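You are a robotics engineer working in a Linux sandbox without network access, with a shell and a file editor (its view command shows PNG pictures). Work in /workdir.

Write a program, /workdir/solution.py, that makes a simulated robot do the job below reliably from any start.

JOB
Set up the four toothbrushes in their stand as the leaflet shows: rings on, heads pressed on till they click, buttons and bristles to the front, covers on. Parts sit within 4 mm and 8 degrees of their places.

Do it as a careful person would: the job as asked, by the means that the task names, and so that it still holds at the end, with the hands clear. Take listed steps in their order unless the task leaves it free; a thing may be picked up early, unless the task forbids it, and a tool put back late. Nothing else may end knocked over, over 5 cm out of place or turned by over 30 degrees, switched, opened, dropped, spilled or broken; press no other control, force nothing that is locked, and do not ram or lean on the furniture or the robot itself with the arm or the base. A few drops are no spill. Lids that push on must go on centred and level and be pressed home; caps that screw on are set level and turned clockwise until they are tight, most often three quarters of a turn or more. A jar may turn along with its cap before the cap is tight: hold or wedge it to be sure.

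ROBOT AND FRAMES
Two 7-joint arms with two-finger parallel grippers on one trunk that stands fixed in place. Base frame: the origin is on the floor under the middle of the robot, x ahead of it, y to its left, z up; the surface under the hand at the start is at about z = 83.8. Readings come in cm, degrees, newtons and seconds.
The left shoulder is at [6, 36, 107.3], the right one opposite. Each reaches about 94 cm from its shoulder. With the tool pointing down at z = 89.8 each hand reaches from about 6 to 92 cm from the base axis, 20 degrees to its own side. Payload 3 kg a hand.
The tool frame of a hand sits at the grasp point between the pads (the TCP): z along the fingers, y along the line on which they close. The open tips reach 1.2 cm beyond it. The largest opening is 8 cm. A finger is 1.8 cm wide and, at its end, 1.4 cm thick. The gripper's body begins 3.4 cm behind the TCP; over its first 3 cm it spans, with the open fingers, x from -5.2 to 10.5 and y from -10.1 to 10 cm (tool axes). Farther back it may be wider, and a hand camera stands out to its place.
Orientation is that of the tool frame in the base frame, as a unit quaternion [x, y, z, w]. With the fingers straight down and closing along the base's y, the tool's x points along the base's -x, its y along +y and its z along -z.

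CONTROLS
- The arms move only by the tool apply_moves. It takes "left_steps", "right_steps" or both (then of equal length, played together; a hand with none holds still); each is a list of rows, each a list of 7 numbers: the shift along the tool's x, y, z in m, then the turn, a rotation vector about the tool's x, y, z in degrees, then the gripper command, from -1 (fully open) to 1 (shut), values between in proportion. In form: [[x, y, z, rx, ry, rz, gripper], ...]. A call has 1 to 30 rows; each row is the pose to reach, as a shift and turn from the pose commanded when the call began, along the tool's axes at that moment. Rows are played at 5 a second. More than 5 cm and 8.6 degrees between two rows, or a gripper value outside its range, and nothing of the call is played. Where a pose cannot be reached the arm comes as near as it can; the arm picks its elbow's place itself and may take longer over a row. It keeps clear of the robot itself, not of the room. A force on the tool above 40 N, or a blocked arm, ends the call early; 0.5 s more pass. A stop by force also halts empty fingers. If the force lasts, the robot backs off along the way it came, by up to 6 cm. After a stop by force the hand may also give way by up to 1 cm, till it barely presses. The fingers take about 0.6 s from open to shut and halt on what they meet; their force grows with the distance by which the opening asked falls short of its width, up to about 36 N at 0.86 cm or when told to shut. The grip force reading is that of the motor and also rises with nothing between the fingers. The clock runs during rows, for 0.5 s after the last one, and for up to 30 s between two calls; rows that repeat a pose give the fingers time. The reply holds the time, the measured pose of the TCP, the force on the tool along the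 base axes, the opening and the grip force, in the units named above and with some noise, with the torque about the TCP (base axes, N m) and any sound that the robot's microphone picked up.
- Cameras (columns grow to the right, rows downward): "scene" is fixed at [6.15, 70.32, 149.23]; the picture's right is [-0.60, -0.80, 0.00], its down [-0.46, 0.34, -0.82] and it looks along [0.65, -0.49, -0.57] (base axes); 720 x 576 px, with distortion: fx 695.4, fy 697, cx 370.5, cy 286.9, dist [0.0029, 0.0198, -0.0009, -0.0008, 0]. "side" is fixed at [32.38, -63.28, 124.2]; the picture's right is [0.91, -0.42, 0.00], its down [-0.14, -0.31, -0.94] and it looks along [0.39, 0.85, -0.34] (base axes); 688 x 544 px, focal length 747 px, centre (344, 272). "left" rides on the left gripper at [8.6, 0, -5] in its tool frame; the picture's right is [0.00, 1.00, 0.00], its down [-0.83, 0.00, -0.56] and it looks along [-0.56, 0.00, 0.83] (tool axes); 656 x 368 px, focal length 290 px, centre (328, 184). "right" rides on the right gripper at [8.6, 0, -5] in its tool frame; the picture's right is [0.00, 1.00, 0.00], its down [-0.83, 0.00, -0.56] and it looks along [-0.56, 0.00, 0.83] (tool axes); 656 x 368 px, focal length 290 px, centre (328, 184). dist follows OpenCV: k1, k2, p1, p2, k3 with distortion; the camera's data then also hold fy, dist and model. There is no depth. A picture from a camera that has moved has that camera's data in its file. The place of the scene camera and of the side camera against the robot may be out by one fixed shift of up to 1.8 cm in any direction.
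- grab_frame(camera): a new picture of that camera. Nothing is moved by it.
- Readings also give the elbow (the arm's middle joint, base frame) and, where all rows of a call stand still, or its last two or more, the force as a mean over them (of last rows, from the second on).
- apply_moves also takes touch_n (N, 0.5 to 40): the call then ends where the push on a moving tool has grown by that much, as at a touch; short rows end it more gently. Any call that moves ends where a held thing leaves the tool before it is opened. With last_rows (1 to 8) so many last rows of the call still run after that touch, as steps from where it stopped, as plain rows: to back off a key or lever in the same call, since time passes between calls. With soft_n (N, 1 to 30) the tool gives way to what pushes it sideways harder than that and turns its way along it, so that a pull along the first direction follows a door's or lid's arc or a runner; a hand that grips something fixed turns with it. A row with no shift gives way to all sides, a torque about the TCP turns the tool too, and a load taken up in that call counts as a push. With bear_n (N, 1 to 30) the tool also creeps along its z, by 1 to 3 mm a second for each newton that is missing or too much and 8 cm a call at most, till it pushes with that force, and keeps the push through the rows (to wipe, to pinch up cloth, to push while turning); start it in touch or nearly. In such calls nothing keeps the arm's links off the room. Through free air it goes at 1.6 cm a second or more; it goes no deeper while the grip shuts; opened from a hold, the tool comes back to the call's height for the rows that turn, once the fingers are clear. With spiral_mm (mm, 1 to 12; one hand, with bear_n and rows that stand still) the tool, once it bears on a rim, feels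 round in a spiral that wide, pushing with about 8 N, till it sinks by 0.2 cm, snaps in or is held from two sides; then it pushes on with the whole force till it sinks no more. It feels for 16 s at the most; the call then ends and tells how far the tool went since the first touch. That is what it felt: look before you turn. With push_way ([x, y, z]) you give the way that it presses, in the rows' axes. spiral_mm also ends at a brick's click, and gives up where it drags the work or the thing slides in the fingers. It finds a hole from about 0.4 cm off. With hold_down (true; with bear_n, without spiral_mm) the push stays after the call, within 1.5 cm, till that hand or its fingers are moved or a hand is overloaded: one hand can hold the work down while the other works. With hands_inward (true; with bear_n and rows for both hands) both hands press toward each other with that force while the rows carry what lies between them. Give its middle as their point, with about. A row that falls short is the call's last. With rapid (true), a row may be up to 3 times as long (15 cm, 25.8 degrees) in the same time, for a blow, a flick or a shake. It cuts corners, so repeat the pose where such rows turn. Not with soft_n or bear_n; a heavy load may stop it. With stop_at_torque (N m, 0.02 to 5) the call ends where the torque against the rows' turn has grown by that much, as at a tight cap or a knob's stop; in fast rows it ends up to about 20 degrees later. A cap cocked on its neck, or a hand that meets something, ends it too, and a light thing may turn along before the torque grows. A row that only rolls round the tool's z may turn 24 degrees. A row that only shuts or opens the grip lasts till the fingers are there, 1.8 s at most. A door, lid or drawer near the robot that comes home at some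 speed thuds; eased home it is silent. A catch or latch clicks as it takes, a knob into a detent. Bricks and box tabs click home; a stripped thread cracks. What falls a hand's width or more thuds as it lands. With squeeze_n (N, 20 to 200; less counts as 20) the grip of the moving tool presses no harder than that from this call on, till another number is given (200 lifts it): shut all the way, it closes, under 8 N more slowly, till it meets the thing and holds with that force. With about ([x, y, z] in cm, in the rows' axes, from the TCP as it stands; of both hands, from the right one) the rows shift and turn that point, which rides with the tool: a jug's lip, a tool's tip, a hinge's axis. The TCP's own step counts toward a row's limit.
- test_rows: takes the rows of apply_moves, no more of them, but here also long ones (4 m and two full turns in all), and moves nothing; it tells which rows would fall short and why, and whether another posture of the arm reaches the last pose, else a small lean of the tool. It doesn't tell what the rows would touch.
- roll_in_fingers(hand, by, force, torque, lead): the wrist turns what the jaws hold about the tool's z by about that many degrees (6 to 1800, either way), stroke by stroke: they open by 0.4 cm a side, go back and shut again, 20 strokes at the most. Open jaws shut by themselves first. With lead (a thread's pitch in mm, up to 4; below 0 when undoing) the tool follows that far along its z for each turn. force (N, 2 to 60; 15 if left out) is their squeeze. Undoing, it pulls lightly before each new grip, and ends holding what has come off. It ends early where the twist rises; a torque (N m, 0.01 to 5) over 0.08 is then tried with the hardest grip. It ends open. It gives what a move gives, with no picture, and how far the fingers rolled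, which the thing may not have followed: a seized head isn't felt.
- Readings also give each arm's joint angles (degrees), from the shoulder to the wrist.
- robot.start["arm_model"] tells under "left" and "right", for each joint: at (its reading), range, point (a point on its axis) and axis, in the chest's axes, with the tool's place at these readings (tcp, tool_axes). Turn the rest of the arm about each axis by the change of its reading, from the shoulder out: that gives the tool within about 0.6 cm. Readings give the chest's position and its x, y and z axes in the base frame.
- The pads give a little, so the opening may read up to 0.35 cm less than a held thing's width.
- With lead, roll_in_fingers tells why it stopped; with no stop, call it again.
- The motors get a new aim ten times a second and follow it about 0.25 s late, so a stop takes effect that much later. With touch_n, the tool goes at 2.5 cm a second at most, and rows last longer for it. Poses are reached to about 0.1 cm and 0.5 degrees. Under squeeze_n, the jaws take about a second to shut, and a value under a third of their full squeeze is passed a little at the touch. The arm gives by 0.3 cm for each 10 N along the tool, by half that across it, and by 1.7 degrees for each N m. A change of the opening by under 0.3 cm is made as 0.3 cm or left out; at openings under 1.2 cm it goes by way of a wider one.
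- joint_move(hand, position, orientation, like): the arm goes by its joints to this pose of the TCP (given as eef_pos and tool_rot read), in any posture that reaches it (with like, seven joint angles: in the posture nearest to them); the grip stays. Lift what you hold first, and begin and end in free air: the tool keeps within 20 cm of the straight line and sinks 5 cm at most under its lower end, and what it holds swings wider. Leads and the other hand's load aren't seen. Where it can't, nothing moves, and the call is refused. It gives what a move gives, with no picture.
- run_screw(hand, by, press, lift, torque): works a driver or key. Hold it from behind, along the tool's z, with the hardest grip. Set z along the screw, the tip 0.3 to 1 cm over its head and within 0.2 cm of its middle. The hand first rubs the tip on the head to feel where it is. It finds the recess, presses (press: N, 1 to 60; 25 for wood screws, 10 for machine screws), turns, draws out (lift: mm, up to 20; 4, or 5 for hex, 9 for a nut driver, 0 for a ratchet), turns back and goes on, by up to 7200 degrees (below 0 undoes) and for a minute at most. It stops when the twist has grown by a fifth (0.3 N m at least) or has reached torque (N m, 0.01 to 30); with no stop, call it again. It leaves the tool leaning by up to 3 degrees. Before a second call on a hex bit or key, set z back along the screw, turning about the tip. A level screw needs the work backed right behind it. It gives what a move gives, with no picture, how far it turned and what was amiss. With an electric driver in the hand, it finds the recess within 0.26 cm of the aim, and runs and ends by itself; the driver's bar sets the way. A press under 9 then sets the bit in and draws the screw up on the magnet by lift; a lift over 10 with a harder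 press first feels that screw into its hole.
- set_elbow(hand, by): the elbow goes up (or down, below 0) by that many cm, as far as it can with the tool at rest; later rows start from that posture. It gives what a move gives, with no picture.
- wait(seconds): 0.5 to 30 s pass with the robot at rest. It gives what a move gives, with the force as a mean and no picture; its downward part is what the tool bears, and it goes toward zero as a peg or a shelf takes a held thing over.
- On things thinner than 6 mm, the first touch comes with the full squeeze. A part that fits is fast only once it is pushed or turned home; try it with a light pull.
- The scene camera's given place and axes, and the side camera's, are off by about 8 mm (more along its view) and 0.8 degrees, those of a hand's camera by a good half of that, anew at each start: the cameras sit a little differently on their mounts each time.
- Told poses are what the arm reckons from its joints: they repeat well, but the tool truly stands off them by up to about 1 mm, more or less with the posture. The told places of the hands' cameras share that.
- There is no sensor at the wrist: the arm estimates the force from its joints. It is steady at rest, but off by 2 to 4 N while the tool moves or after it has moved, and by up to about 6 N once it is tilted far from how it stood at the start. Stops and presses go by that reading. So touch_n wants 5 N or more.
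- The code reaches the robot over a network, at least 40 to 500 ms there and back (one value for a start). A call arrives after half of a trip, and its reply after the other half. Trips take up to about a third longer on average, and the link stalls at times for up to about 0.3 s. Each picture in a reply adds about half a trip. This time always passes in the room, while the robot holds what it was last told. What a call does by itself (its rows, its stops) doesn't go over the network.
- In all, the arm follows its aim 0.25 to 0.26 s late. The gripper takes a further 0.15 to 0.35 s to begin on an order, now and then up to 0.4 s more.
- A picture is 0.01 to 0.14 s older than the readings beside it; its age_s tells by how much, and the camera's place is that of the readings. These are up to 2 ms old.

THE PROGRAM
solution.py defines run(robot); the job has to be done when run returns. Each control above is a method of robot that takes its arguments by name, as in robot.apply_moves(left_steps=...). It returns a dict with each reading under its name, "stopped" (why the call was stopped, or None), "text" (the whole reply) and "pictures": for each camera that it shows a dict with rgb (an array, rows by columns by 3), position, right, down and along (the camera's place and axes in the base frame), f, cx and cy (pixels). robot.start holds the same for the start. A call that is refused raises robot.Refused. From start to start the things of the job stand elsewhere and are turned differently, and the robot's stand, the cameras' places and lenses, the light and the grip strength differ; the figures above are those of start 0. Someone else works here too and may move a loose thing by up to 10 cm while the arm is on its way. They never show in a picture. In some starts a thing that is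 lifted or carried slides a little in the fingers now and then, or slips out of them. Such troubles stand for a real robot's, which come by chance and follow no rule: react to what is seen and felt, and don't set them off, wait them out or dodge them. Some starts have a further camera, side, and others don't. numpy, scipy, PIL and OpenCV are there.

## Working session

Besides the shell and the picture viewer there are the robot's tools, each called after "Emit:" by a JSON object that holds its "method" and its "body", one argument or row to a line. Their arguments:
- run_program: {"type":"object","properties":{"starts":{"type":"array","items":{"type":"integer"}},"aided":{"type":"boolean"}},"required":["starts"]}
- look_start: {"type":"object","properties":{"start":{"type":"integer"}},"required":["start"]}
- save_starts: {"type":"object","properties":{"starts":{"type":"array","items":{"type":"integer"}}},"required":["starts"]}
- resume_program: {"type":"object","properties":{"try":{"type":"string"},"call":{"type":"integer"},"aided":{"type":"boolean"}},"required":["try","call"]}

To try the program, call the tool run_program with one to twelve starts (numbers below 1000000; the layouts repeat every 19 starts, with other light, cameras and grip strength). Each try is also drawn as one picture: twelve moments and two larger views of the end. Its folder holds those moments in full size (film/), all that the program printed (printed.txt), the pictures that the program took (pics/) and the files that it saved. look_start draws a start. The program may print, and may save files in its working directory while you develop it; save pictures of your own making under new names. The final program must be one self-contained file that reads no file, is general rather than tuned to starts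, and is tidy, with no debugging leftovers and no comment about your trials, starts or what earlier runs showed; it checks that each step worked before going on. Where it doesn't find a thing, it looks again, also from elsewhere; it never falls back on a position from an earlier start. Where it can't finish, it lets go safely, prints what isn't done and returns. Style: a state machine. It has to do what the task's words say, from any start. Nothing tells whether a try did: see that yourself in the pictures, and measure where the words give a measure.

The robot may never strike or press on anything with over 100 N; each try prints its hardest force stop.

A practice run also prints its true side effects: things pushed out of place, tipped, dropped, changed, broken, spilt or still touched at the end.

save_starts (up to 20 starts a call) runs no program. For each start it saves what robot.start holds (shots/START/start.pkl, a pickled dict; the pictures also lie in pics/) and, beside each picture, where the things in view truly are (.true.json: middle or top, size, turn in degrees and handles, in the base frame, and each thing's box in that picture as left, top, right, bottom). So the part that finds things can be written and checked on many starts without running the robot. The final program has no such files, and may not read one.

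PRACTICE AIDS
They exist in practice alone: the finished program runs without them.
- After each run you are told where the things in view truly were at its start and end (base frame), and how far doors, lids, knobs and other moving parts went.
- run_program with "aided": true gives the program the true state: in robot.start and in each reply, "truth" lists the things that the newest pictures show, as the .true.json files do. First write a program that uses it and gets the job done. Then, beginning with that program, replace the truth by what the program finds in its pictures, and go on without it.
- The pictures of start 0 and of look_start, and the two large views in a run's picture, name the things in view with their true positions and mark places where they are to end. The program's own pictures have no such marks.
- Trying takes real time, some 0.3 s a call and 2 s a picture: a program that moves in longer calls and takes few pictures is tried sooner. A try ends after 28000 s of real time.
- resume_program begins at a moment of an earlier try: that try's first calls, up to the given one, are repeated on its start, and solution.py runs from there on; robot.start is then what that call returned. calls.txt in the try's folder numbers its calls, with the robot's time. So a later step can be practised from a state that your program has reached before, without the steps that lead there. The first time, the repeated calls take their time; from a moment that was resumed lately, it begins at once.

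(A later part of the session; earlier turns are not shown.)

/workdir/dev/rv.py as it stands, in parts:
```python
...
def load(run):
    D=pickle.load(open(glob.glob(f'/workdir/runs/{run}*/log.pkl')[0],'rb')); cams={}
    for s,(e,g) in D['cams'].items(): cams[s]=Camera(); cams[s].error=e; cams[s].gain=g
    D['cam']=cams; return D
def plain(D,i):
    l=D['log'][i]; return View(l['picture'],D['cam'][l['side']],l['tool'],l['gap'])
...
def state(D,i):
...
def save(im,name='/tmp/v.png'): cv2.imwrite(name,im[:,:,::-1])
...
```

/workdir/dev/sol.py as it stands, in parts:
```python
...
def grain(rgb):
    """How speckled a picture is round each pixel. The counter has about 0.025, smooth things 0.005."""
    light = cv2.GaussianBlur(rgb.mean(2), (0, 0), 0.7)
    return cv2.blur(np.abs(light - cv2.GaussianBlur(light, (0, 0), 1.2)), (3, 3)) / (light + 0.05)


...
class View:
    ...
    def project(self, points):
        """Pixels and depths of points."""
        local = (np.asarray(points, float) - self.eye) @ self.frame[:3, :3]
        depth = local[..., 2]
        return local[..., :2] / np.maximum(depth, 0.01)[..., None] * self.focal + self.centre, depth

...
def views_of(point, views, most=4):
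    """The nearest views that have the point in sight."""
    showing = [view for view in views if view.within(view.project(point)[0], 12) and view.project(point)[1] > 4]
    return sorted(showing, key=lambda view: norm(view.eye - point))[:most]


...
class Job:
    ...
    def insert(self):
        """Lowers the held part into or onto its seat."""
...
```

Emit:
{"method": "run_program", "body": {
  "starts": [100,101,102,103,104]
}}

```text
start 100: the program ran to its end; ended at 645 s after 272 calls; force stops 0; side effects: none; picture: runs/030_start100/film.png
truly, at the start (base frame, cm): toothbrush stand middle [75.7, 27.5, 85.6], turned -71.0 degrees; teal toothbrush handle middle [77.0, 51.6, 92.0], turned -98.0 degrees; yellow marker ring middle [69.0, 59.3, 85.0], turned -98.0 degrees; blue brush cover middle [70.6, 10.6, 85.8], turned -96.0 degrees; black toothbrush handle middle [78.8, 64.6, 92.0], turned -98.0 degrees; red marker ring middle [67.2, 46.2, 85.0], turned -98.0 degrees; blue brush cover middle [69.9, 4.0, 85.8], turned -96.0 degrees; pink toothbrush handle middle [76.2, 45.0, 92.0], turned -98.0 degrees; green marker ring middle [69.9, 65.8, 85.0], turned -98.0 degrees; blue brush cover middle [69.2, -2.6, 85.8], turned -96.0 degrees; purple toothbrush handle middle [77.9, 58.1, 92.0], turned -98.0 degrees; orange marker ring middle [68.1, 52.8, 85.0], turned -98.0 degrees; blue brush cover middle [68.5, -9.1, 85.8], turned -96.0 degrees; white brush head middle [79.5, 9.6, 88.2], turned -96.0 degrees; white brush head middle [78.8, 3.0, 88.2], turned -56.0 degrees; white brush head middle [78.1, -3.5, 88.2], turned -126.0 degrees
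truly, at the end (base frame, cm): toothbrush stand middle [75.7, 27.5, 85.6], turned -71.0 degrees; teal toothbrush handle middle [73.3, 34.6, 92.1], turned -72.0 degrees; yellow marker ring middle [73.4, 34.6, 97.1], turned -115.0 degrees; blue brush cover middle [76.1, 25.2, 103.8], turned -72.0 degrees; black toothbrush handle middle [74.9, 30.0, 92.1], turned -72.0 degrees; red marker ring middle [74.9, 30.0, 97.1], turned -124.0 degrees; blue brush cover middle [74.6, 29.8, 103.8], turned -71.0 degrees; pink toothbrush handle middle [76.4, 25.2, 92.1], turned -72.0 degrees; green marker ring middle [76.4, 25.2, 97.1], turned -132.0 degrees; blue brush cover middle [73.1, 34.6, 103.8], turned -72.0 degrees; purple toothbrush handle middle [78.1, 20.4, 92.1], turned -72.0 degrees; orange marker ring middle [78.2, 20.4, 97.1], turned -126.0 degrees; blue brush cover middle [77.8, 20.3, 103.8], turned -71.0 degrees; white brush head middle [78.0, 20.4, 101.1], turned -69.0 degrees; white brush head middle [76.4, 25.2, 101.1], turned -72.0 degrees; white brush head middle [74.8, 30.0, 101.1], turned -71.0 degrees
All four brushes are set up.

start 101: the program ran to its end; ended at 870 s after 310 calls; force stops 0; side effects: none; picture: runs/030_start101/film.png
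truly, at the start (base frame, cm): toothbrush stand middle [77.0, 7.4, 85.6], turned -112.0 degrees; teal toothbrush handle middle [81.0, 31.1, 92.0], turned -92.0 degrees; yellow marker ring middle [72.3, 38.0, 85.0], turned -92.0 degrees; blue brush cover middle [73.4, -10.0, 85.8], turned -94.0 degrees; black toothbrush handle middle [81.5, 44.3, 92.0], turned -92.0 degrees; red marker ring middle [71.8, 24.8, 85.0], turned -92.0 degrees; blue brush cover middle [73.0, -16.6, 85.8], turned -94.0 degrees; pink toothbrush handle middle [80.8, 24.5, 92.0], turned -92.0 degrees; green marker ring middle [70.7, 43.4, 85.0], turned -34.0 degrees; blue brush cover middle [72.5, -23.2, 85.8], turned -94.0 degrees; purple toothbrush handle middle [81.2, 37.7, 92.0], turned -92.0 degrees; orange marker ring middle [72.0, 31.4, 85.0], turned -92.0 degrees; blue brush cover middle [72.1, -29.8, 85.8], turned -94.0 degrees; white brush head middle [82.3, -10.6, 88.2], turned -94.0 degrees; white brush head middle [81.9, -17.2, 88.2], turned -54.0 degrees; white brush head middle [81.5, -23.7, 88.2], turned -124.0 degrees
truly, at the end (base frame, cm): toothbrush stand middle [77.0, 7.4, 85.6], turned -112.0 degrees; teal toothbrush handle middle [79.7, 14.3, 92.1], turned -112.0 degrees; yellow marker ring middle [79.7, 14.3, 97.1], turned -117.0 degrees; blue brush cover middle [79.4, 14.5, 103.8], turned 159.0 degrees; black toothbrush handle middle [77.9, 9.8, 92.1], turned -111.0 degrees; red marker ring middle [77.9, 9.7, 97.1], turned -101.0 degrees; blue brush cover middle [77.6, 9.9, 103.8], turned -112.0 degrees; pink toothbrush handle middle [76.1, 5.0, 92.1], turned -110.0 degrees; green marker ring middle [76.1, 5.1, 97.1], turned -66.0 degrees; blue brush cover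 middle [75.9, 5.1, 103.8], turned -114.0 degrees; purple toothbrush handle middle [74.2, 0.5, 92.1], turned -111.0 degrees; orange marker ring middle [74.2, 0.4, 97.1], turned -113.0 degrees; blue brush cover middle [73.9, 0.5, 103.8], turned -23.0 degrees; white brush head middle [79.7, 14.4, 101.1], turned -111.0 degrees; white brush head middle [76.0, 5.0, 101.1], turned -113.0 degrees; white brush head middle [74.2, 0.5, 101.1], turned -112.0 degrees
All four brushes are set up.

start 102: the program ran to its end; ended at 701 s after 288 calls; force stops 0; side effects: none; picture: runs/030_start102/film.png
truly, at the start (base frame, cm): toothbrush stand middle [74.7, 5.2, 85.6], turned -87.0 degrees; teal toothbrush handle middle [71.9, 30.4, 92.0], turned -85.0 degrees; yellow marker ring middle [62.3, 36.2, 85.0], turned -85.0 degrees; blue brush cover middle [63.0, -13.7, 85.8], turned -90.0 degrees; black toothbrush handle middle [70.6, 43.6, 92.0], turned -85.0 degrees; red marker ring middle [63.5, 23.0, 85.0], turned -85.0 degrees; blue brush cover middle [61.4, -18.5, 85.8], turned 78.0 degrees; pink toothbrush handle middle [72.5, 23.9, 92.0], turned -85.0 degrees; green marker ring middle [61.7, 42.7, 85.0], turned -85.0 degrees; blue brush cover middle [63.1, -26.9, 85.8], turned -90.0 degrees; purple toothbrush handle middle [71.2, 37.0, 92.0], turned -85.0 degrees; orange marker ring middle [62.9, 29.6, 85.0], turned -85.0 degrees; blue brush cover middle [63.1, -33.5, 85.8], turned -90.0 degrees; white brush head middle [72.0, -13.7, 88.2], turned -90.0 degrees; white brush head middle [72.0, -20.4, 88.2], turned -50.0 degrees; white brush head middle [72.0, -26.9, 88.2], turned -120.0 degrees
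truly, at the end (base frame, cm): toothbrush stand middle [74.7, 5.2, 85.6], turned -87.0 degrees; teal toothbrush handle middle [74.3, 12.7, 92.1], turned -87.0 degrees; yellow marker ring middle [74.3, 12.7, 97.1], turned -103.0 degrees; blue brush cover middle [73.9, 12.6, 103.8], turned -86.0 degrees; black toothbrush handle middle [74.6, 7.7, 92.1], turned -86.0 degrees; red marker ring middle [74.6, 7.6, 97.1], turned -98.0 degrees; blue brush cover middle [74.3, 7.7, 103.8], turned -177.0 degrees; pink toothbrush handle middle [74.9, 2.7, 92.1], turned -86.0 degrees; green marker ring middle [74.9, 2.7, 97.1], turned -119.0 degrees; blue brush cover middle [74.6, 2.6, 103.8], turned -178.0 degrees; purple toothbrush handle middle [75.2, -2.3, 92.1], turned -87.0 degrees; orange marker ring middle [75.2, -2.3, 97.1], turned -70.0 degrees; blue brush cover middle [74.9, -2.3, 103.8], turned -88.0 degrees; white brush head middle [74.2, 12.7, 101.1], turned -86.0 degrees; white brush head middle [74.5, 7.7, 101.1], turned -89.0 degrees; white brush head middle [75.1, -2.3, 101.1], turned -88.0 degrees
All four brushes are set up.

start 103: the program ran to its end; ended at 875 s after 332 calls; force stops 0; side effects: none; picture: runs/030_start103/film.png
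truly, at the start (base frame, cm): toothbrush stand middle [73.4, 16.2, 85.6], turned -69.0 degrees; teal toothbrush handle middle [77.0, 39.7, 92.0], turned -95.0 degrees; yellow marker ring middle [68.7, 47.1, 85.0], turned -95.0 degrees; blue brush cover middle [68.3, -3.1, 85.8], turned -86.0 degrees; black toothbrush handle middle [78.2, 52.8, 92.0], turned -95.0 degrees; red marker ring middle [67.4, 34.0, 85.0], turned -95.0 degrees; blue brush cover middle [68.7, -9.7, 85.8], turned -86.0 degrees; pink toothbrush handle middle [76.4, 33.1, 92.0], turned -95.0 degrees; green marker ring middle [69.3, 53.7, 85.0], turned -95.0 degrees; blue brush cover middle [69.2, -16.3, 85.8], turned -86.0 degrees; purple toothbrush handle middle [77.6, 46.2, 92.0], turned -95.0 degrees; orange marker ring middle [68.0, 40.5, 85.0], turned -95.0 degrees; blue brush cover middle [69.7, -22.9, 85.8], turned -86.0 degrees; white brush head middle [77.2, -2.5, 88.2], turned -86.0 degrees; white brush head middle [77.7, -9.1, 88.2], turned -46.0 degrees; white brush head middle [78.1, -15.6, 88.2], turned -116.0 degrees
truly, at the end (base frame, cm): toothbrush stand middle [73.4, 16.2, 85.6], turned -69.0 degrees; teal toothbrush handle middle [70.8, 23.3, 92.1], turned -69.0 degrees; yellow marker ring middle [70.8, 23.4, 97.1], turned -118.0 degrees; blue brush cover middle [72.2, 18.4, 103.8], turned -70.0 degrees; black toothbrush handle middle [72.5, 18.6, 92.1], turned -69.0 degrees; red marker ring middle [72.6, 18.6, 97.1], turned -82.0 degrees; blue brush cover middle [70.4, 23.2, 103.8], turned -70.0 degrees; pink toothbrush handle middle [74.3, 13.8, 92.1], turned -69.0 degrees; green marker ring middle [74.3, 13.8, 97.1], turned -124.0 degrees; blue brush cover middle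 [74.0, 13.8, 103.8], turned -70.0 degrees; purple toothbrush handle middle [76.0, 9.2, 92.1], turned -69.0 degrees; orange marker ring middle [76.0, 9.2, 97.1], turned -118.0 degrees; blue brush cover middle [75.8, 9.1, 103.8], turned -70.0 degrees; white brush head middle [70.7, 23.3, 101.1], turned -70.0 degrees; white brush head middle [74.2, 13.8, 101.1], turned -71.0 degrees; white brush head middle [72.4, 18.6, 101.1], turned -69.0 degrees
Setback: the cover slipped out of the fingers.
All four brushes are set up.

start 104: the program ran to its end; ended at 711 s after 285 calls; force stops 0; side effects: none; picture: runs/030_start104/film.png
truly, at the start (base frame, cm): toothbrush stand middle [73.9, 5.1, 85.6], turned 2.0 degrees; teal toothbrush handle middle [76.9, 30.7, 92.0], turned -88.0 degrees; yellow marker ring middle [67.7, 37.1, 85.0], turned -88.0 degrees; blue brush cover middle [69.5, -13.3, 85.8], turned -85.0 degrees; black toothbrush handle middle [76.6, 43.9, 92.0], turned -88.0 degrees; red marker ring middle [68.1, 23.9, 85.0], turned -88.0 degrees; blue brush cover middle [70.1, -19.9, 85.8], turned -85.0 degrees; pink toothbrush handle middle [77.1, 24.1, 92.0], turned -88.0 degrees; green marker ring middle [67.6, 43.7, 85.0], turned -88.0 degrees; blue brush cover middle [70.0, -28.5, 85.8], turned 101.0 degrees; purple toothbrush handle middle [76.7, 37.3, 92.0], turned -88.0 degrees; orange marker ring middle [67.9, 30.5, 85.0], turned -88.0 degrees; blue brush cover middle [71.3, -33.0, 85.8], turned -85.0 degrees; white brush head middle [78.3, -12.5, 88.2], turned -85.0 degrees; white brush head middle [79.0, -19.1, 88.2], turned -45.0 degrees; white brush head middle [79.6, -25.6, 88.2], turned -115.0 degrees
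truly, at the end (base frame, cm): toothbrush stand middle [73.9, 5.1, 85.6], turned 2.0 degrees; teal toothbrush handle middle [66.3, 4.8, 92.1], turned 1.0 degrees; yellow marker ring middle [66.3, 4.7, 97.1], turned -117.0 degrees; blue brush cover middle [81.3, 5.0, 103.8], turned -86.0 degrees; black toothbrush handle middle [71.4, 5.0, 92.1], turned 1.0 degrees; red marker ring middle [71.4, 5.0, 97.1], turned -104.0 degrees; blue brush cover middle [66.3, 4.5, 103.8], turned -89.0 degrees; pink toothbrush handle middle [76.4, 5.2, 92.1], turned 5.0 degrees; green marker ring middle [76.5, 5.2, 97.1], turned -120.0 degrees; blue brush cover middle [76.5, 4.8, 103.8], turned 5.0 degrees; purple toothbrush handle middle [81.4, 5.3, 92.1], turned 2.0 degrees; orange marker ring middle [81.3, 5.3, 97.1], turned -84.0 degrees; blue brush cover middle [71.4, 4.6, 103.8], turned -90.0 degrees; white brush head middle [81.4, 5.2, 101.1], turned 4.0 degrees; white brush head middle [71.4, 4.9, 101.1], turned 2.0 degrees; white brush head middle [76.4, 5.1, 101.1], turned 6.0 degrees
All four brushes are set up.
```

```bash
cd /workdir && cp solution.py dev/fallback_030.py && cp -r src dev/src_ctx9a && cat dev/lh.py && cat /tmp/b.py; cat dev/util.py; cat dev/hook.py
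```

```text
"""lying-head search on logged surveys: lh.py run-globs"""
import sys; sys.path.insert(0,'/workdir/dev')
from reg import *
import copy,os
_d=sol.distinct
def spy(fits,count,least,shape,others):
    if shape is shape_of('head','bristle') and fits and fallen(fits[0].frame): print('      ',' '.join(f"{apply(f.frame,(0,0,3.6)).round(1)}{f.score:.2f}/{f.support:.2f}" for f in sorted(fits,key=lambda f:-f.score)[:3]))
    return _d(fits,count,least,shape,others)
sol.distinct=spy
for name,D in runs(sys.argv[1:]):
    done=set()
    for S in surveys(D)[1:]:
        R,a,v=state(D,S[0]); R.ground=copy.copy(R.ground); key=(len(R.parts),len(R.open_steps()))
        if key in done or len(S)<13 and not os.environ.get('ALL') or R.open_steps()[-1:]==[] : continue
        done.add(key); t0=time.process_time()
        T={str(np.round(t['centre'],1))+str(t['tilt']) for i in S for t in D['log'][i]['truth'] if 'head' in t['name'] and t['tilt']>20}
        print(name,S[0],'true',T); miss=take_stock(R,[plain(D,i) for i in S[:12]]); print('       missing',miss,'cpu%.0f'%(time.process_time()-t0),flush=True)
import sys; sys.path.insert(0,'/workdir/dev')
from reg import *
from zv import crop
import copy
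run,i0=sys.argv[1],int(sys.argv[2]); D=load(run); R,a,v=state(D,i0); V=[plain(D,i) for i in range(i0,i0+12)]
R.ground=copy.copy(R.ground); R.ground.map_out(V); shape=shape_of('head','bristle'); O=R.bodies()
G=next(iter(lying_head_guesses(shape,V,R.ground,O))); W=views_of(apply(G[0],shape.core),V); print([V.index(w)+i0 for w in W],apply(G[0],shape.core))
A=agreement(shape,np.array(G),W).reshape(24,4); print((A.T*100).round().astype(int))
da=resting(shape,0.5,6,lift=0.3,lean=5); res=[]
for k in np.argsort(-A.ravel())[:10]:
    fr,ag=search(shape,G[k],W,da(G[k])); d=da(fr); f=fit(shape,fr,W,Doubt(d.about,np.minimum(d.sizes[:3],.3),np.minimum(d.sizes[3:],10)),O)
    res.append(f); print(k//4*15,k%4*90,'%.2f'%ag,'sup %.2f white %.2f br %.2f ag %.2f'%(f.support,f.support_of('white'),f.support_of('bristle'),agreement(shape,f.frame[None],W)[0]),apply(f.frame,(0,0,3.6)).round(1),f.frame[:3,0].round(1))
f=res[0]
def wm(w):
    u=copy.copy(w); u.raw=np.dstack([(w.colour_map('white')*255).astype(np.uint8)]*3); return u
save(np.vstack([np.hstack([crop(w,(shape,f.frame),O,half=60,size=260) for w in W]),np.hstack([crop(wm(w),(shape,f.frame),O,half=60,size=260,edges=False) for w in W])]))
import sys,pickle,glob,time; sys.path.insert(0,'/workdir/dev')
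import sol
from sol import *
from mont import mont
np.set_printoptions(precision=3,suppress=True,linewidth=170)
def toolof(l,h): return pose(l[h+'_eef_pos'],Rotation.from_quat(l[h+'_tool_rot']).as_matrix())
def mkview(l,cams): h=l['cam']; return View(l['pictures'][h],cams[h],toolof(l,h),l[h+'_finger_gap'])
def tframe(t): return upright([t['centre'][0],t['centre'][1],t['foot_top_z'][0]],t['yaw']-90)
def tshape(t):
    n=t['name']; c=n.split()[0]
    return shape_of(n.split()[-1],{'head':'bristle','stand':'white'}.get(n.split()[-1],c))
def draw(view,items,scale=4,pad=14,others=(),size=None):
    P=[];ok=[]
    for shape,frame in items:
        pts,px,nr,inner,outer=outline(view,shape,frame,others)
        if len(px):
            o,w=edge_candidates(view,px,nr,inner,outer,2); P.append(px); ok.append(((np.abs(o)<1)&(w>.15)).any(1))
    if not P: return np.zeros((50,50,3),np.uint8)
    P=np.vstack(P); ok=np.concatenate(ok)
    a=np.maximum(P.min(0).astype(int)-pad,0); b=np.minimum(P.max(0).astype(int)+pad,view.size)
    if size: scale=size/max(b-a)
    im=cv2.resize(view.raw[a[1]:b[1],a[0]:b[0]],None,fx=scale,fy=scale,interpolation=cv2.INTER_CUBIC)
    for p,k in zip((P-a+.5)*scale-.5,ok): cv2.circle(im,tuple(np.round(p).astype(int)),1,(0,255,0) if k else (255,0,0),-1)
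    return im
# ---- dev hook
import pickle as _pk, time as _time, copy as _copy
np.set_printoptions(precision=2, suppress=True, linewidth=200)
_LOG = []; _T = {"truth": [], "job": None, "state": ""}; _F = open("dev.txt", "w")
def _say(*a):
    print(*a, file=_F, flush=True)
def lean_of(frame): return math.degrees(math.acos(np.clip(frame[2, 2], -1.0, 1.0)))
def _tframe(t): return upright([t['centre'][0], t['centre'][1], t['foot_top_z'][0]], t['yaw'] - 90)
def _true(kind, frame, colour=None):
    c = [t for t in _T["truth"] if kind in t['name'] and (kind not in ("handle", "ring") or colour in t['name'])]
    c = [t for t in c if norm(_tframe(t)[:3, 3] - frame[:3, 3]) < 4 or kind in ("handle", "ring", "stand")]
    return min(c, key=lambda t: norm(_tframe(t)[:3, 3] - frame[:3, 3])) if c else None
def _err(thing, frame, shape=None):
    t = _true(thing.kind, frame, thing.colour)
    if not t: return ""
    mid = apply(frame, [0, 0, thing.shape.middle[2]])
    return f"err {mid - t['centre']} {wrap(yaw_of(frame) - t['yaw'] + 90, {'cover': 90, 'ring': 1e-3}.get(thing.kind, 360)):.0f} lean {lean_of(frame):.1f}/{t['tilt']}"
def _snapshot(job):
    r = job.room
    return dict(things=[(t.kind, t.colour, None if t.frame is None else t.frame.copy(), t.slot) for t in r.things()], counter=r.ground.height,
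                loads={a.side: (a.load.kind, a.load.colour, a.in_hand.copy()) for a in job.arms if a.load})
def _look(self):
    reply = self.robot.grab_frame(camera=self.side); _T["truth"] = reply.get("truth", [])
    pic = reply["pictures"][self.side]
    _LOG.append(dict(picture=pic, side=self.side, tool=self.tool, gap=self.gap, state=_T["state"], truth=_T["truth"], time=self.readings["time"], **_snapshot(_T["job"])))
    return View(pic, self.camera, self.tool, self.gap, self.held_body())
Arm.look = _look
_play = Arm.play
def _play2(self, poses, **o):
    try:
        return _play(self, poses, **o)
    finally:
        r = self.readings; e = apart(self.tool, poses[-1])
        for k in [k for k in r if "out of reach" in k or "clear" in k]:
            _say("      REACH", k[:5], r.pop(k), r[self.side + "_joint angles"], r[self.side + "_elbow"])
        if o or r["stopped"] or r["heard"] or e[0] > 0.5 and len(poses) != 29:
            _say(f"      play t={r['time']} {o} n={len(poses)} at {self.tool[:3,3]} left {self.tool[:3,3]-poses[-1][:3,3]} F {np.array(r[self.side + '_ft_force'])} gap {self.gap} heard '{r['heard']}' {(r['stopped'] or '').replace('stopped in ', '').replace('the force on the tool changed by as much as was asked', 'TOUCH').split(';')[0][:90]}")
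Arm.play = _play2
def _wrap(name, show):
    f = globals()[name]
    def g(*a, **k):
        r = f(*a, **k); _say(f"    {name} #{len(_LOG)-1}", show(r, *a)); return r
    globals()[name] = g
_untwist = Arm.untwist
def _untwist2(self, goal):
    _say("    UNTWIST", self.side, self.tool[:3, 3], self.readings[self.side + "_joint angles"]); _untwist(self, goal); _say("      ->", self.tool[:3, 3], self.readings[self.side + "_joint angles"])
Arm.untwist = _untwist2
_wrap("sight_loose", lambda r, room, part, view: f"{part} " + ("None" if r is None else f"d {r[:3,3]-part.frame[:3,3]} {wrap(yaw_of(r)-yaw_of(part.frame)):.0f} {_err(part, r)}"))
_wrap("sight_fitted", lambda r, room, th, *a: f"{th} s {r.support:.2f}/{r.count} own {r.support_of(th.colour):.2f} b {r.support_of('button'):.2f} d {r.frame[:3,3]-th.frame[:3,3]} {wrap(yaw_of(r.frame)-yaw_of(th.frame)):.0f} {_err(th, r.frame)}")
_wrap("sight_held", lambda r, room, arm, *a: f"{arm.load} s {r.support:.2f}/{r.count} d {r.frame[:3,3]-arm.held_body()[1][:3,3]} {turn_vector(r.frame@inverse(arm.held_body()[1]))} {_err(arm.load, r.frame)}")
_wrap("take_stock", lambda r, room, *a: f"missing {r} " + " ".join(f"{t.kind[:2]}{t.frame[:3,3].round(1)}{yaw_of(footing(t.kind, t.frame))%360:.0f}{'F' * int(fallen(t.frame))}{'?' * t.in_doubt}" for t in room.things() if t.slot is None and (fallen(t.frame) or t.in_doubt or len(_LOG) < 30 or t.kind == room.open_steps()[0][0]))
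    + " TRUE " + " ".join({f"{t['name'].split()[-1]}{np.round(t['centre'], 1)}/{t['tilt']}" for l in _LOG[-12:] for t in l["truth"] if t['tilt'] > 8}))
_wrap("sight_cover", lambda r, room, th, views: f"{len(views)} views {r[:3,3]} axis {r[:3,2]} {_err(th, r)}")
_CP = {}
def _checkpoint(job):
    r = job.room
    _CP[_T["calls"]] = dict(time=job.arms[0].readings["time"], snap=_snapshot(job), ground=dict(vars(r.ground)), backdrop=r.backdrop, colours=r.colours,
        posts=[(s.corners[:, :2].max().round(3), s.corners[:, 2].max().round(3), f) for s, f in r.posts], cams={a.side: (a.camera.error, a.camera.gain) for a in job.arms},
        readings={k: v for k, v in job.arms[0].readings.items() if k not in ("pictures", "truth")}, grips={a.side: a.grip for a in job.arms})
    _pk.dump(_CP, open("cp.pkl", "wb"))
def _restore(job):
    import glob
    name, call = open("/workdir/dev/resume.txt").read().split(); _T["calls"] = int(call)
    c = _pk.load(open(f"/workdir/runs/{name}/cp.pkl", "rb"))[int(call)]; r = job.room
    r.backdrop, r.colours = c["backdrop"], c["colours"]; vars(r.ground).update(c["ground"])
    r.posts = [(post_shape(float(a), float(b)), f) for a, b, f in c["posts"]]
    for k, col, f, s in c["snap"]["things"]:
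        if k == "stand": r.stand = Thing(k, col, f)
        else: r.parts.append(Thing(k, col, f, s))
    for a in job.arms:
        a.camera.error, a.camera.gain = c["cams"][a.side]; a.calibrated = True; a.grip = c["grips"][a.side]
class _Robot:
    def __init__(self, robot):
        self._r = robot; self.Refused = robot.Refused; self.start = robot.start
        if robot.start.get("time", 1) > 0:
            name, call = open("/workdir/dev/resume.txt").read().split()
            self.start = _pk.load(open(f"/workdir/runs/{name}/cp.pkl", "rb"))[int(call)]["readings"]
    def __getattr__(self, name):
        def f(**k):
            _T["calls"] += 1
            return getattr(self._r, name)(**k)
        return f
_T["calls"] = 0
_survey = Job.survey
def _survey2(self):
    if self.room.stand is None and self.robot.start["time"] > 0 and not _LOG:
        _restore(self); self.surveyed = True; self.inspected = False; return self.choose
    return _survey(self)
Job.survey = _survey2
def _state(name):
    f = getattr(Job, name)
    def g(self):
        _T["job"] = self; _T["state"] = name; m = self.move
        if name == "choose" and self.surveyed: _checkpoint(self)
        if name == "approach":
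            side = bearing(m.grasp[:3, 1]) - 90
            _say(f"== call {_T['calls']} t={m.arm.readings['time']:.0f} cpu={_time.process_time():.0f} {m.part} at {m.part.frame[:3,3]} -> {m.slot} {m.target[:3,3] if m.relay else ''} {m.arm.side} side {wrap(m.way[2]-180):.0f} pitch {m.way[3]} {f'FALLEN obl {m.oblique} to lean {lean_of(m.target):.0f} ' * int(fallen(m.part.frame))}cost {m.cost:.1f}")
        elif name not in ("choose", "grasp", "carry", "align", "let_go", "verify", "insert", "press") and not name.startswith("fit_"): _say("  " + name)
        try:
            return f(self)
        except Exception as e:
            _say("  !!", name, repr(e)); raise
    setattr(Job, name, g)
for _n in [n for n in vars(Job) if n in ("survey", "choose", "approach", "grasp", "carry", "align", "put_down", "let_go", "verify", "inspect", "recover", "regain", "twist", "leave_load", "insert", "press", "examine") or n.startswith("fit_")]: _state(_n)
_run = run
def run(robot):
    try:
        _run(_Robot(robot))
    finally:
        j = _T["job"]
        _pk.dump(dict(log=_LOG, cams={a.side: (a.camera.error, a.camera.gain) for a in j.arms}, bare=j.room.ground.points, ground=dict(vars(j.room.ground)), backdrop=j.room.backdrop), open("log.pkl", "wb"))
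        _say(f"end t={j.arms[0].readings['time']:.0f} cpu={_time.process_time():.0f} pics={len(_LOG)} setbacks={j.setbacks}")

MOST_SETBACKS = 8
```

```bash
cd /workdir && export OMP_NUM_THREADS=1 && cat dev/reg.py | head -40; cat dev/at.py; for r in 029_start43 029_start48 029_start41 026_start0 022_start3; do echo $r; grep -h "take_stock" runs/$r/dev.txt | grep -o "#[0-9]* missing \[[^]]*\]\|TRUE.*" | paste - - | grep head | cut -c1-200; done
```

```text
"""re-run the close sightings of logged runs: reg.py KINDS run-globs"""
import sys; sys.path.insert(0,'/workdir/dev')
from rv import *
def runs(globs):
    for g in globs:
        for f in sorted(glob.glob(f'/workdir/runs/{g}*/log.pkl')):
            D=pickle.load(open(f,'rb')); D['cam']={}
            for s,(e,gn) in D['cams'].items(): c=D['cam'][s]=Camera(); c.error=e; c.gain=gn
            yield f.split('/')[-2],D
def terr(l,th,frame):
    c=[t for t in l['truth'] if th.kind in t['name'] and (th.kind not in('handle','ring') or th.colour in t['name'])]
    mid=apply(frame,[0,0,th.shape.middle[2]]); c=[t for t in c if norm(mid-t['centre'])<2]
    return (mid-c[0]['centre'], wrap(yaw_of(frame)-c[0]['yaw']+90,{'cover':90,'ring':1e-3}.get(th.kind,360))) if c else (np.full(3,np.nan),np.nan)
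if __name__=='__main__':
    kinds=sys.argv[1].split(','); S={}
    for name,D in runs(sys.argv[2:]):
        for i,l in enumerate(D['log']):
            if l['state'] not in('approach','align','verify'): continue
            R,a,v=state(D,i)
            if l['state']=='align':
                th=a.load
                if th.kind not in kinds: continue
                f=sight_held(R,a,v)
            else:
                th=min([p for p in R.parts if (p.slot is None)==(l['state']=='approach')],key=lambda p:norm(apply(p.frame,(0,0,GRIPS[p.kind].heights[0]+GRIPS[p.kind].hover))-v.tool[:3,3]))
                if th.kind not in kinds: continue
                f=sight_fitted(R,th,v) if l['state']=='verify' else fit(th.shape,th.frame,[v],resting(th.shape,.5,yaw_doubt(th,th.frame,v,8))(th.frame),R.neighbours(th),reach=.5)
            e,y=terr(l,th,f.frame); S.setdefault((str(th),l['state']),[]).append((min(f.support,f.support_of(th.colour)) if l['state']!='align' else f.support,norm(e[:2]),y,name[1:]+':'+str(i)))
    for k in sorted(S):
        a=np.array([r[:3] for r in S[k]]); w=sorted(S[k])[:3]
        print(k,len(a),'sup med %.2f'%np.median(a[:,0]),'xy med %.2f max %.2f'%(np.nanmedian(a[:,1]),np.nanmax(a[:,1])),'yaw rms %.1f'%np.sqrt(np.nanmean(a[:,2]**2)),' '.join('%.2f@%s'%(r[0],r[3].replace('start','')) for r in w))
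"""crops round a point in a range of logged views: at.py RUN first last x y z"""
import sys; sys.path.insert(0,'/workdir/dev')
from rv import *
D=load(sys.argv[1]); p=np.array(list(map(float,sys.argv[4:7]))); ims=[]
for i in range(int(sys.argv[2]),int(sys.argv[3])+1):
    v=plain(D,i); c,d=v.project(p)
    if v.within(c,5) and d>4:
        h=int(290*6/d); im=cv2.getRectSubPix(v.raw,(2*h,2*h),tuple(map(float,c))); m=cv2.getRectSubPix((v.colour_map('bristle')*255).astype(np.uint8),(2*h,2*h),tuple(map(float,c)))
        im=cv2.resize(im,(160,160),interpolation=cv2.INTER_CUBIC); cv2.putText(im,str(i),(2,12),0,.45,(255,0,0)); ims.append(np.vstack([im,np.dstack([cv2.resize(m,(160,160))]*3)]))
ims=ims[:16]
while len(ims)%8: ims.append(ims[0]*0)
save(np.vstack([np.hstack(ims[i:i+8]) for i in range(0,len(ims),8)]))
029_start43
#149 missing ['yellow ring', 'head']	TRUE head[73.3 15.7 85.1]/84
#161 missing ['yellow ring', 'head']	TRUE head[73.3 15.7 85.1]/84
#184 missing ['yellow ring', 'head']	TRUE cover[63.3  4.8 84.9]/90 head[73.3 15.7 85.1]/84
#196 missing ['yellow ring', 'head']	TRUE cover[63.3  4.8 84.9]/90 head[73.3 15.7 85.1]/84
029_start48
#93 missing ['head']	TRUE head[76.  25.  87.8]/84 ring[79.2 19.1 97.1]/180
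#105 missing ['head']	TRUE head[76.  25.  87.8]/84 ring[79.2 19.1 97.1]/180
#124 missing ['head']	TRUE head[76.  25.  87.8]/84 ring[79.2 19.1 97.1]/180
#136 missing ['head']	TRUE head[76.  25.  87.8]/84 ring[79.2 19.1 97.1]/180
#149 missing ['head']	TRUE head[76.  25.  87.8]/84 ring[79.2 19.1 97.1]/180
#161 missing ['head']	TRUE head[76.  25.  87.8]/84 ring[79.2 19.1 97.1]/180
#181 missing []	TRUE head[76.  25.  87.8]/84 ring[79.2 19.1 97.1]/180
029_start41
#220 missing ['head', 'cover']	TRUE cover[ 8.3 24.6  1.1]/90
#239 missing ['head', 'cover']	TRUE cover[ 8.3 24.6  1.1]/90
#251 missing ['head', 'cover']	TRUE cover[ 8.3 24.6  1.1]/90
026_start0
#154 missing ['head']	TRUE head[69.5 10.3 84.6]/91 handle[69.4 45.2 85.9]/90 ring[69.7 23.6 97.1]/180
#166 missing ['head']	TRUE head[69.5 10.3 84.6]/91 handle[69.4 45.2 85.9]/90 ring[69.7 23.6 97.1]/180
#183 missing ['head', 'head']	TRUE handle[69.4 45.2 85.9]/90 ring[69.7 23.6 97.1]/180 head[69.5 10.1 84.6]/91
#195 missing ['head']	TRUE handle[69.4 45.2 85.9]/90 ring[69.7 23.6 97.1]/180 head[69.5 10.1 84.6]/91
#209 missing ['head', 'head']	TRUE handle[69.4 45.2 85.9]/90 ring[69.7 23.6 97.1]/180 head[69.5 10.1 84.6]/91
#221 missing ['head']	TRUE handle[69.4 45.2 85.9]/90 ring[69.7 23.6 97.1]/180 head[69.5 10.1 84.6]/91
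#235 missing ['head', 'head']	TRUE handle[69.4 45.2 85.9]/90 ring[69.7 23.6 97.1]/180 head[69.5 10.1 84.6]/91
#247 missing ['head']	TRUE handle[69.4 45.2 85.9]/90 ring[69.7 23.6 97.1]/180 head[69.5 10.1 84.6]/91
#261 missing ['head', 'head']	TRUE handle[69.4 45.2 85.9]/90 ring[69.7 23.6 97.1]/180 head[69.5 10.1 84.6]/91
#273 missing ['head']	TRUE handle[69.4 45.2 85.9]/90 ring[69.7 23.6 97.1]/180 head[69.5 10.1 84.6]/91
#287 missing ['head', 'head']	TRUE handle[69.4 45.2 85.9]/90 ring[69.7 23.6 97.1]/180 head[69.5 10.1 84.6]/91
#299 missing ['head']	TRUE handle[69.4 45.2 85.9]/90 ring[69.7 23.6 97.1]/180 head[69.5 10.1 84.6]/91
#313 missing ['head', 'head']	TRUE handle[69.4 45.2 85.9]/90 ring[69.7 23.6 97.1]/180 head[69.5 10.1 84.6]/91
#325 missing ['head']	TRUE handle[69.4 45.2 85.9]/90 ring[69.7 23.6 97.1]/180 head[69.5 10.1 84.6]/91
#342 missing ['head', 'head', 'cover']	TRUE handle[69.4 45.2 85.9]/90 ring[69.7 23.6 97.1]/180 head[69.5 10.1 84.6]/91
#354 missing ['head', 'cover']	TRUE handle[69.4 45.2 85.9]/90 ring[69.7 23.6 97.1]/180 head[69.5 10.1 84.6]/91
022_start3
```

```bash
cd /workdir && export OMP_NUM_THREADS=1 && cat > dev/at2.py <<'E'
"""balanced crops round points: at2.py RUN:first:last:x:y:z ..."""
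import sys; sys.path.insert(0,'/workdir/dev')
from rv import *
rows=[]
for spec in sys.argv[1:]:
    run,a,b,*p=spec.split(':'); D=load(run); p=np.array(list(map(float,p))); ims=[]
    for v in views_of(p,[plain(D,i) for i in range(int(a),int(b)+1)]):
        c,d=v.project(p); h=int(290*6/d)
        im=cv2.getRectSubPix((np.clip(v.rgb,0,1)*255).astype(np.uint8),(2*h,2*h),tuple(map(float,c))); ims.append(cv2.resize(im,(240,240),interpolation=cv2.INTER_CUBIC))
    rows.append(np.hstack(ims+[np.zeros((240,240,3),np.uint8)]*(4-len(ims))))
save(np.vstack(rows))
E
python3 dev/at2.py 029_start43:138:149:73.3:15.7:85.1 029_start48:82:93:76:25:87.8 026_start0:143:154:69.5:10.3:84.6
```

```text
(no output)
```

View /tmp/v.png

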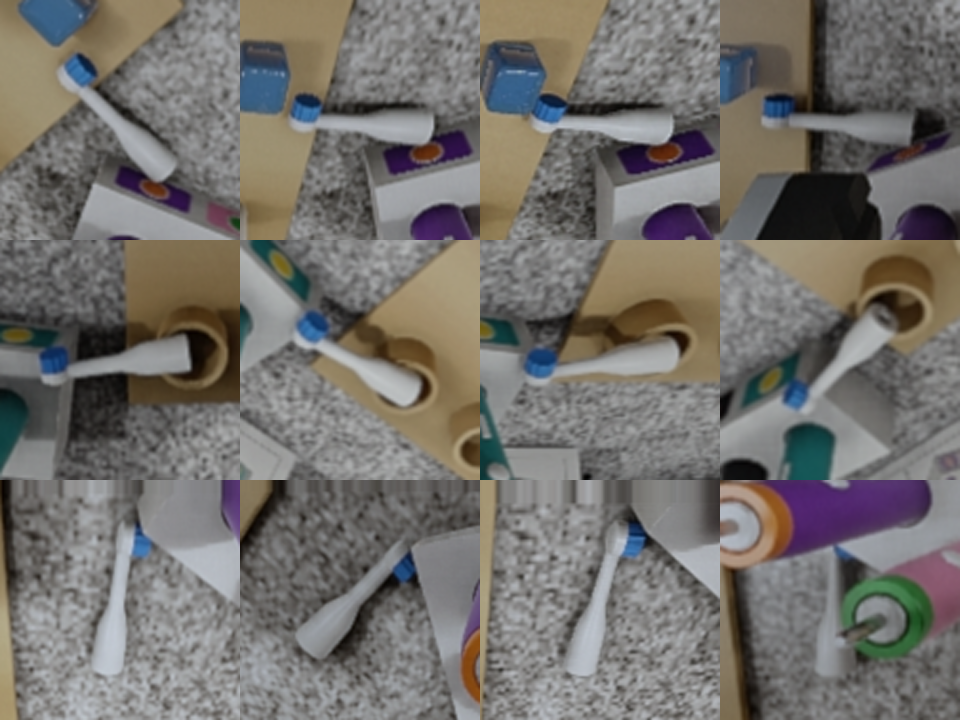

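```bash
cd /workdir && export OMP_NUM_THREADS=1 && cat dev/rv.py | head -30; cat dev/t7.py; cat > /tmp/c.py <<'E'
import sys; sys.path.insert(0,'/workdir/dev')
from reg import *
import copy
for run,i0 in (('029_start43',138),('029_start48',82),('026_start0',143)):
    D=load(run); R,a,v=state(D,i0); V=[plain(D,i) for i in range(i0,i0+12)]
    T=[t for i in range(i0,i0+12) for t in D['log'][i]['truth'] if 'head' in t['name'] and t['tilt']>20][0]; print(T)
E
python3 /tmp/c.py
```

```text
import sys; sys.path.insert(0,'/workdir/dev')
from util import *
class FA: pass
def load(run):
    D=pickle.load(open(glob.glob(f'/workdir/runs/{run}*/log.pkl')[0],'rb')); cams={}
    for s,(e,g) in D['cams'].items(): cams[s]=Camera(); cams[s].error=e; cams[s].gain=g
    D['cam']=cams; return D
def plain(D,i):
    l=D['log'][i]; return View(l['picture'],D['cam'][l['side']],l['tool'],l['gap'])
def surveys(D):
    out=[]; last=None
    for i,l in enumerate(D['log']):
        if l['state']=='survey':
            if last!=i-1: out.append([])
            out[-1].append(i); last=i
    return out
def ground(D):
    if 'G' not in D:
        G=D['G']=Ground(); G.add_points(D['bare']); S=surveys(D)
        if 'ground' in D: vars(G).update(D['ground'])
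        elif S: G.map_out([plain(D,i) for i in S[0]])
        else: G.off_tray=G.off_tray+50
    return D['G']
def state(D,i):
    l=D['log'][i]; R=Room(); R.ground=ground(D); R.backdrop=D['backdrop']
    for k,c,f,s in l['things']:
        t=Thing(k,c,f,s)
        if k=='stand': R.stand=t
        else: R.parts.append(t)
    a=Arm.__new__(Arm); a.side=l['side']; a.sign=1 if a.side=='left' else -1; a.shoulder=np.array([6,36*a.sign,107.3]); a.camera=D['cam'][a.side]
"""offline: how often can a randomly fallen part be stood up: t7.py kind n runs"""
import sys; sys.path.insert(0,'/workdir/dev')
from t5 import *
def why(R,a,goal):
    r=Route(R,a,goal); print('  WHY',a.side,'load',a.load,[ (t[:3,3].round(1),round(bearing(t[:3,1])-90),round(math.degrees(math.acos(-t[2,2]))),round(Posture(a.shoulder,t).roll),round(r.obstacles.in_passing(a,t),2)) for t in (a.tool,goal)])
    ways=([r.low_way()] if a.load else [])+list(r.high_ways())[:400:90]
    for path in ways:
        P=[t for x,y in zip([r.start,*path],path) for t in stations(x,y)[1:]]; e=[Posture(a.shoulder,t).excess for t in P]; s=[r.shortfall(t,.3) for t in P]
        print('     n',len(P),'excess %.1f@%d'%(max(e),np.argmax(e)),'short %.2f@%d'%(max(s),np.argmax(s)))
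kind,n=sys.argv[1],int(sys.argv[2]); rng=np.random.default_rng(1); tot=collections.Counter()
for name,D in runs(sys.argv[3:]):
    R=mkroom(D); G=R.ground
    for k in KINDS[:KINDS.index(kind)+1]:
        for sl in (SLOTS if k!=kind else (0,2)):
            p=next(p for p in R.loose(k) if p.colour==R.colours[k][sl]); p.frame=R.seat(k,sl); p.slot=sl
    p=R.loose(kind)[0]; home=p.frame[:3,3].copy(); A=[FA('left'),FA('right')]; out=[]
    while len(out)<n:
        seat=R.seat(kind,1)[:3,3]; pl=(seat+(home-seat)*rng.uniform(0,1)**2)[:2]+rng.normal(size=2)*5
        if kind=='cover':
            r=[turn((180,0,0)),turn((0,90,0))][rng.random()<.8]; f=upright([*pl,0],rng.uniform(0,360))@pose(rotation=r)@pose(-p.shape.middle); f=raised(f,-G.under(apply(f,p.shape.corners),0))
        else: f=laid(p.shape,pl,rng.uniform(0,360),rng.uniform(0,360),G)
        O=Obstacles(R,p); c=apply(f,p.shape.corners)
        if O.from_load(p.shape,f)<0.1 or c[:,0].min()<G.edge or R.stand.shape.distance(apply(inverse(R.stand.frame),c))<0.05: continue
        p.frame=f; t0=time.process_time(); P=Planner(R,A,[]); m=P.stand_up(p,f); how='up'
        if not m: m=P.shift(p); how='shift' if m else 'NONE'
        if m:
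            a=m.arm; a.gap=m.grip.opening+m.wider; a.tool=FA(a.side).tool
            if not Route(R,a,m.at_part(m.grip.hover)).find(): how+='!go'; why(R,a,m.at_part(m.grip.hover))
            R.parts.remove(p); a.load=p; a.in_hand=inverse(m.at_part(0))@m.taken(); a.gap=m.grip.width; a.tool=m.at_part(1.0)
            if not Route(R,a,m.before_target()).find(): how+='!carry'; why(R,a,m.before_target())
            R.parts.append(p); a.load=None
        tot[how]+=1; loc=apply(inverse(R.stand.frame),footing(kind,f)[:3,3])
        out.append(f"{how}({loc[0]:.0f},{loc[1]:.0f})"+(f"o{abs(m.oblique):.0f}" if m and m.oblique else '')+f" {time.process_time()-t0:.0f}s")
    print(name,R.stand.frame[:2,3].round(),'edge %.0f'%G.edge,' | '.join(out),flush=True)
print(kind,dict(tot))
{'name': 'white brush head', 'centre': [73.3, 15.7, 85.1], 'size': [1.8, 1.9, 7.2], 'yaw': -98.0, 'tilt': 84, 'foot_top_z': [83.8, 86.3]}
{'name': 'white brush head', 'centre': [76.0, 25.0, 87.8], 'size': [1.8, 1.9, 7.2], 'yaw': -97.0, 'tilt': 84, 'foot_top_z': [86.6, 89.1]}
{'name': 'white brush head', 'centre': [69.5, 10.3, 84.6], 'size': [1.8, 1.9, 7.2], 'yaw': -5.0, 'tilt': 91, 'foot_top_z': [83.6, 85.6]}
```

```bash
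cd /workdir && export OMP_NUM_THREADS=1 && cat > /tmp/c.py <<'E'
import sys; sys.path.insert(0,'/workdir/dev')
from rv import *
def g2(rgb,b):
    light=cv2.GaussianBlur(rgb.mean(2),(0,0),0.5)
    return np.sqrt(np.maximum(cv2.cornerMinEigenVal(light,b),0))/(light+.05)
rows=[]
for spec in ('029_start43:138:149:73.3:15.7:85.1','029_start48:82:93:76:25:87.8','026_start0:143:154:69.5:10.3:84.6'):
    run,a,b,*p=spec.split(':'); D=load(run); p=np.array(list(map(float,p))); ims=[]
    for v in views_of(p,[plain(D,i) for i in range(int(a),int(b)+1)])[:2]:
        c,d=v.project(p); h=int(290*5/d); cr=lambda m: cv2.resize(cv2.getRectSubPix((np.clip(m,0,1)*255).astype(np.uint8),(2*h,2*h),tuple(map(float,c))),(160,160),interpolation=cv2.INTER_NEAREST)
        g3=lambda m: np.dstack([cr(m)]*3)
        ims+=[cr(v.rgb),g3(grain(v.rgb)/.03),g3(g2(v.rgb,3)/.04),g3(g2(v.rgb,5)/.06)]
    rows.append(np.hstack(ims))
save(np.vstack(rows))
E
python3 /tmp/c.py
```

```text
(no output)
```

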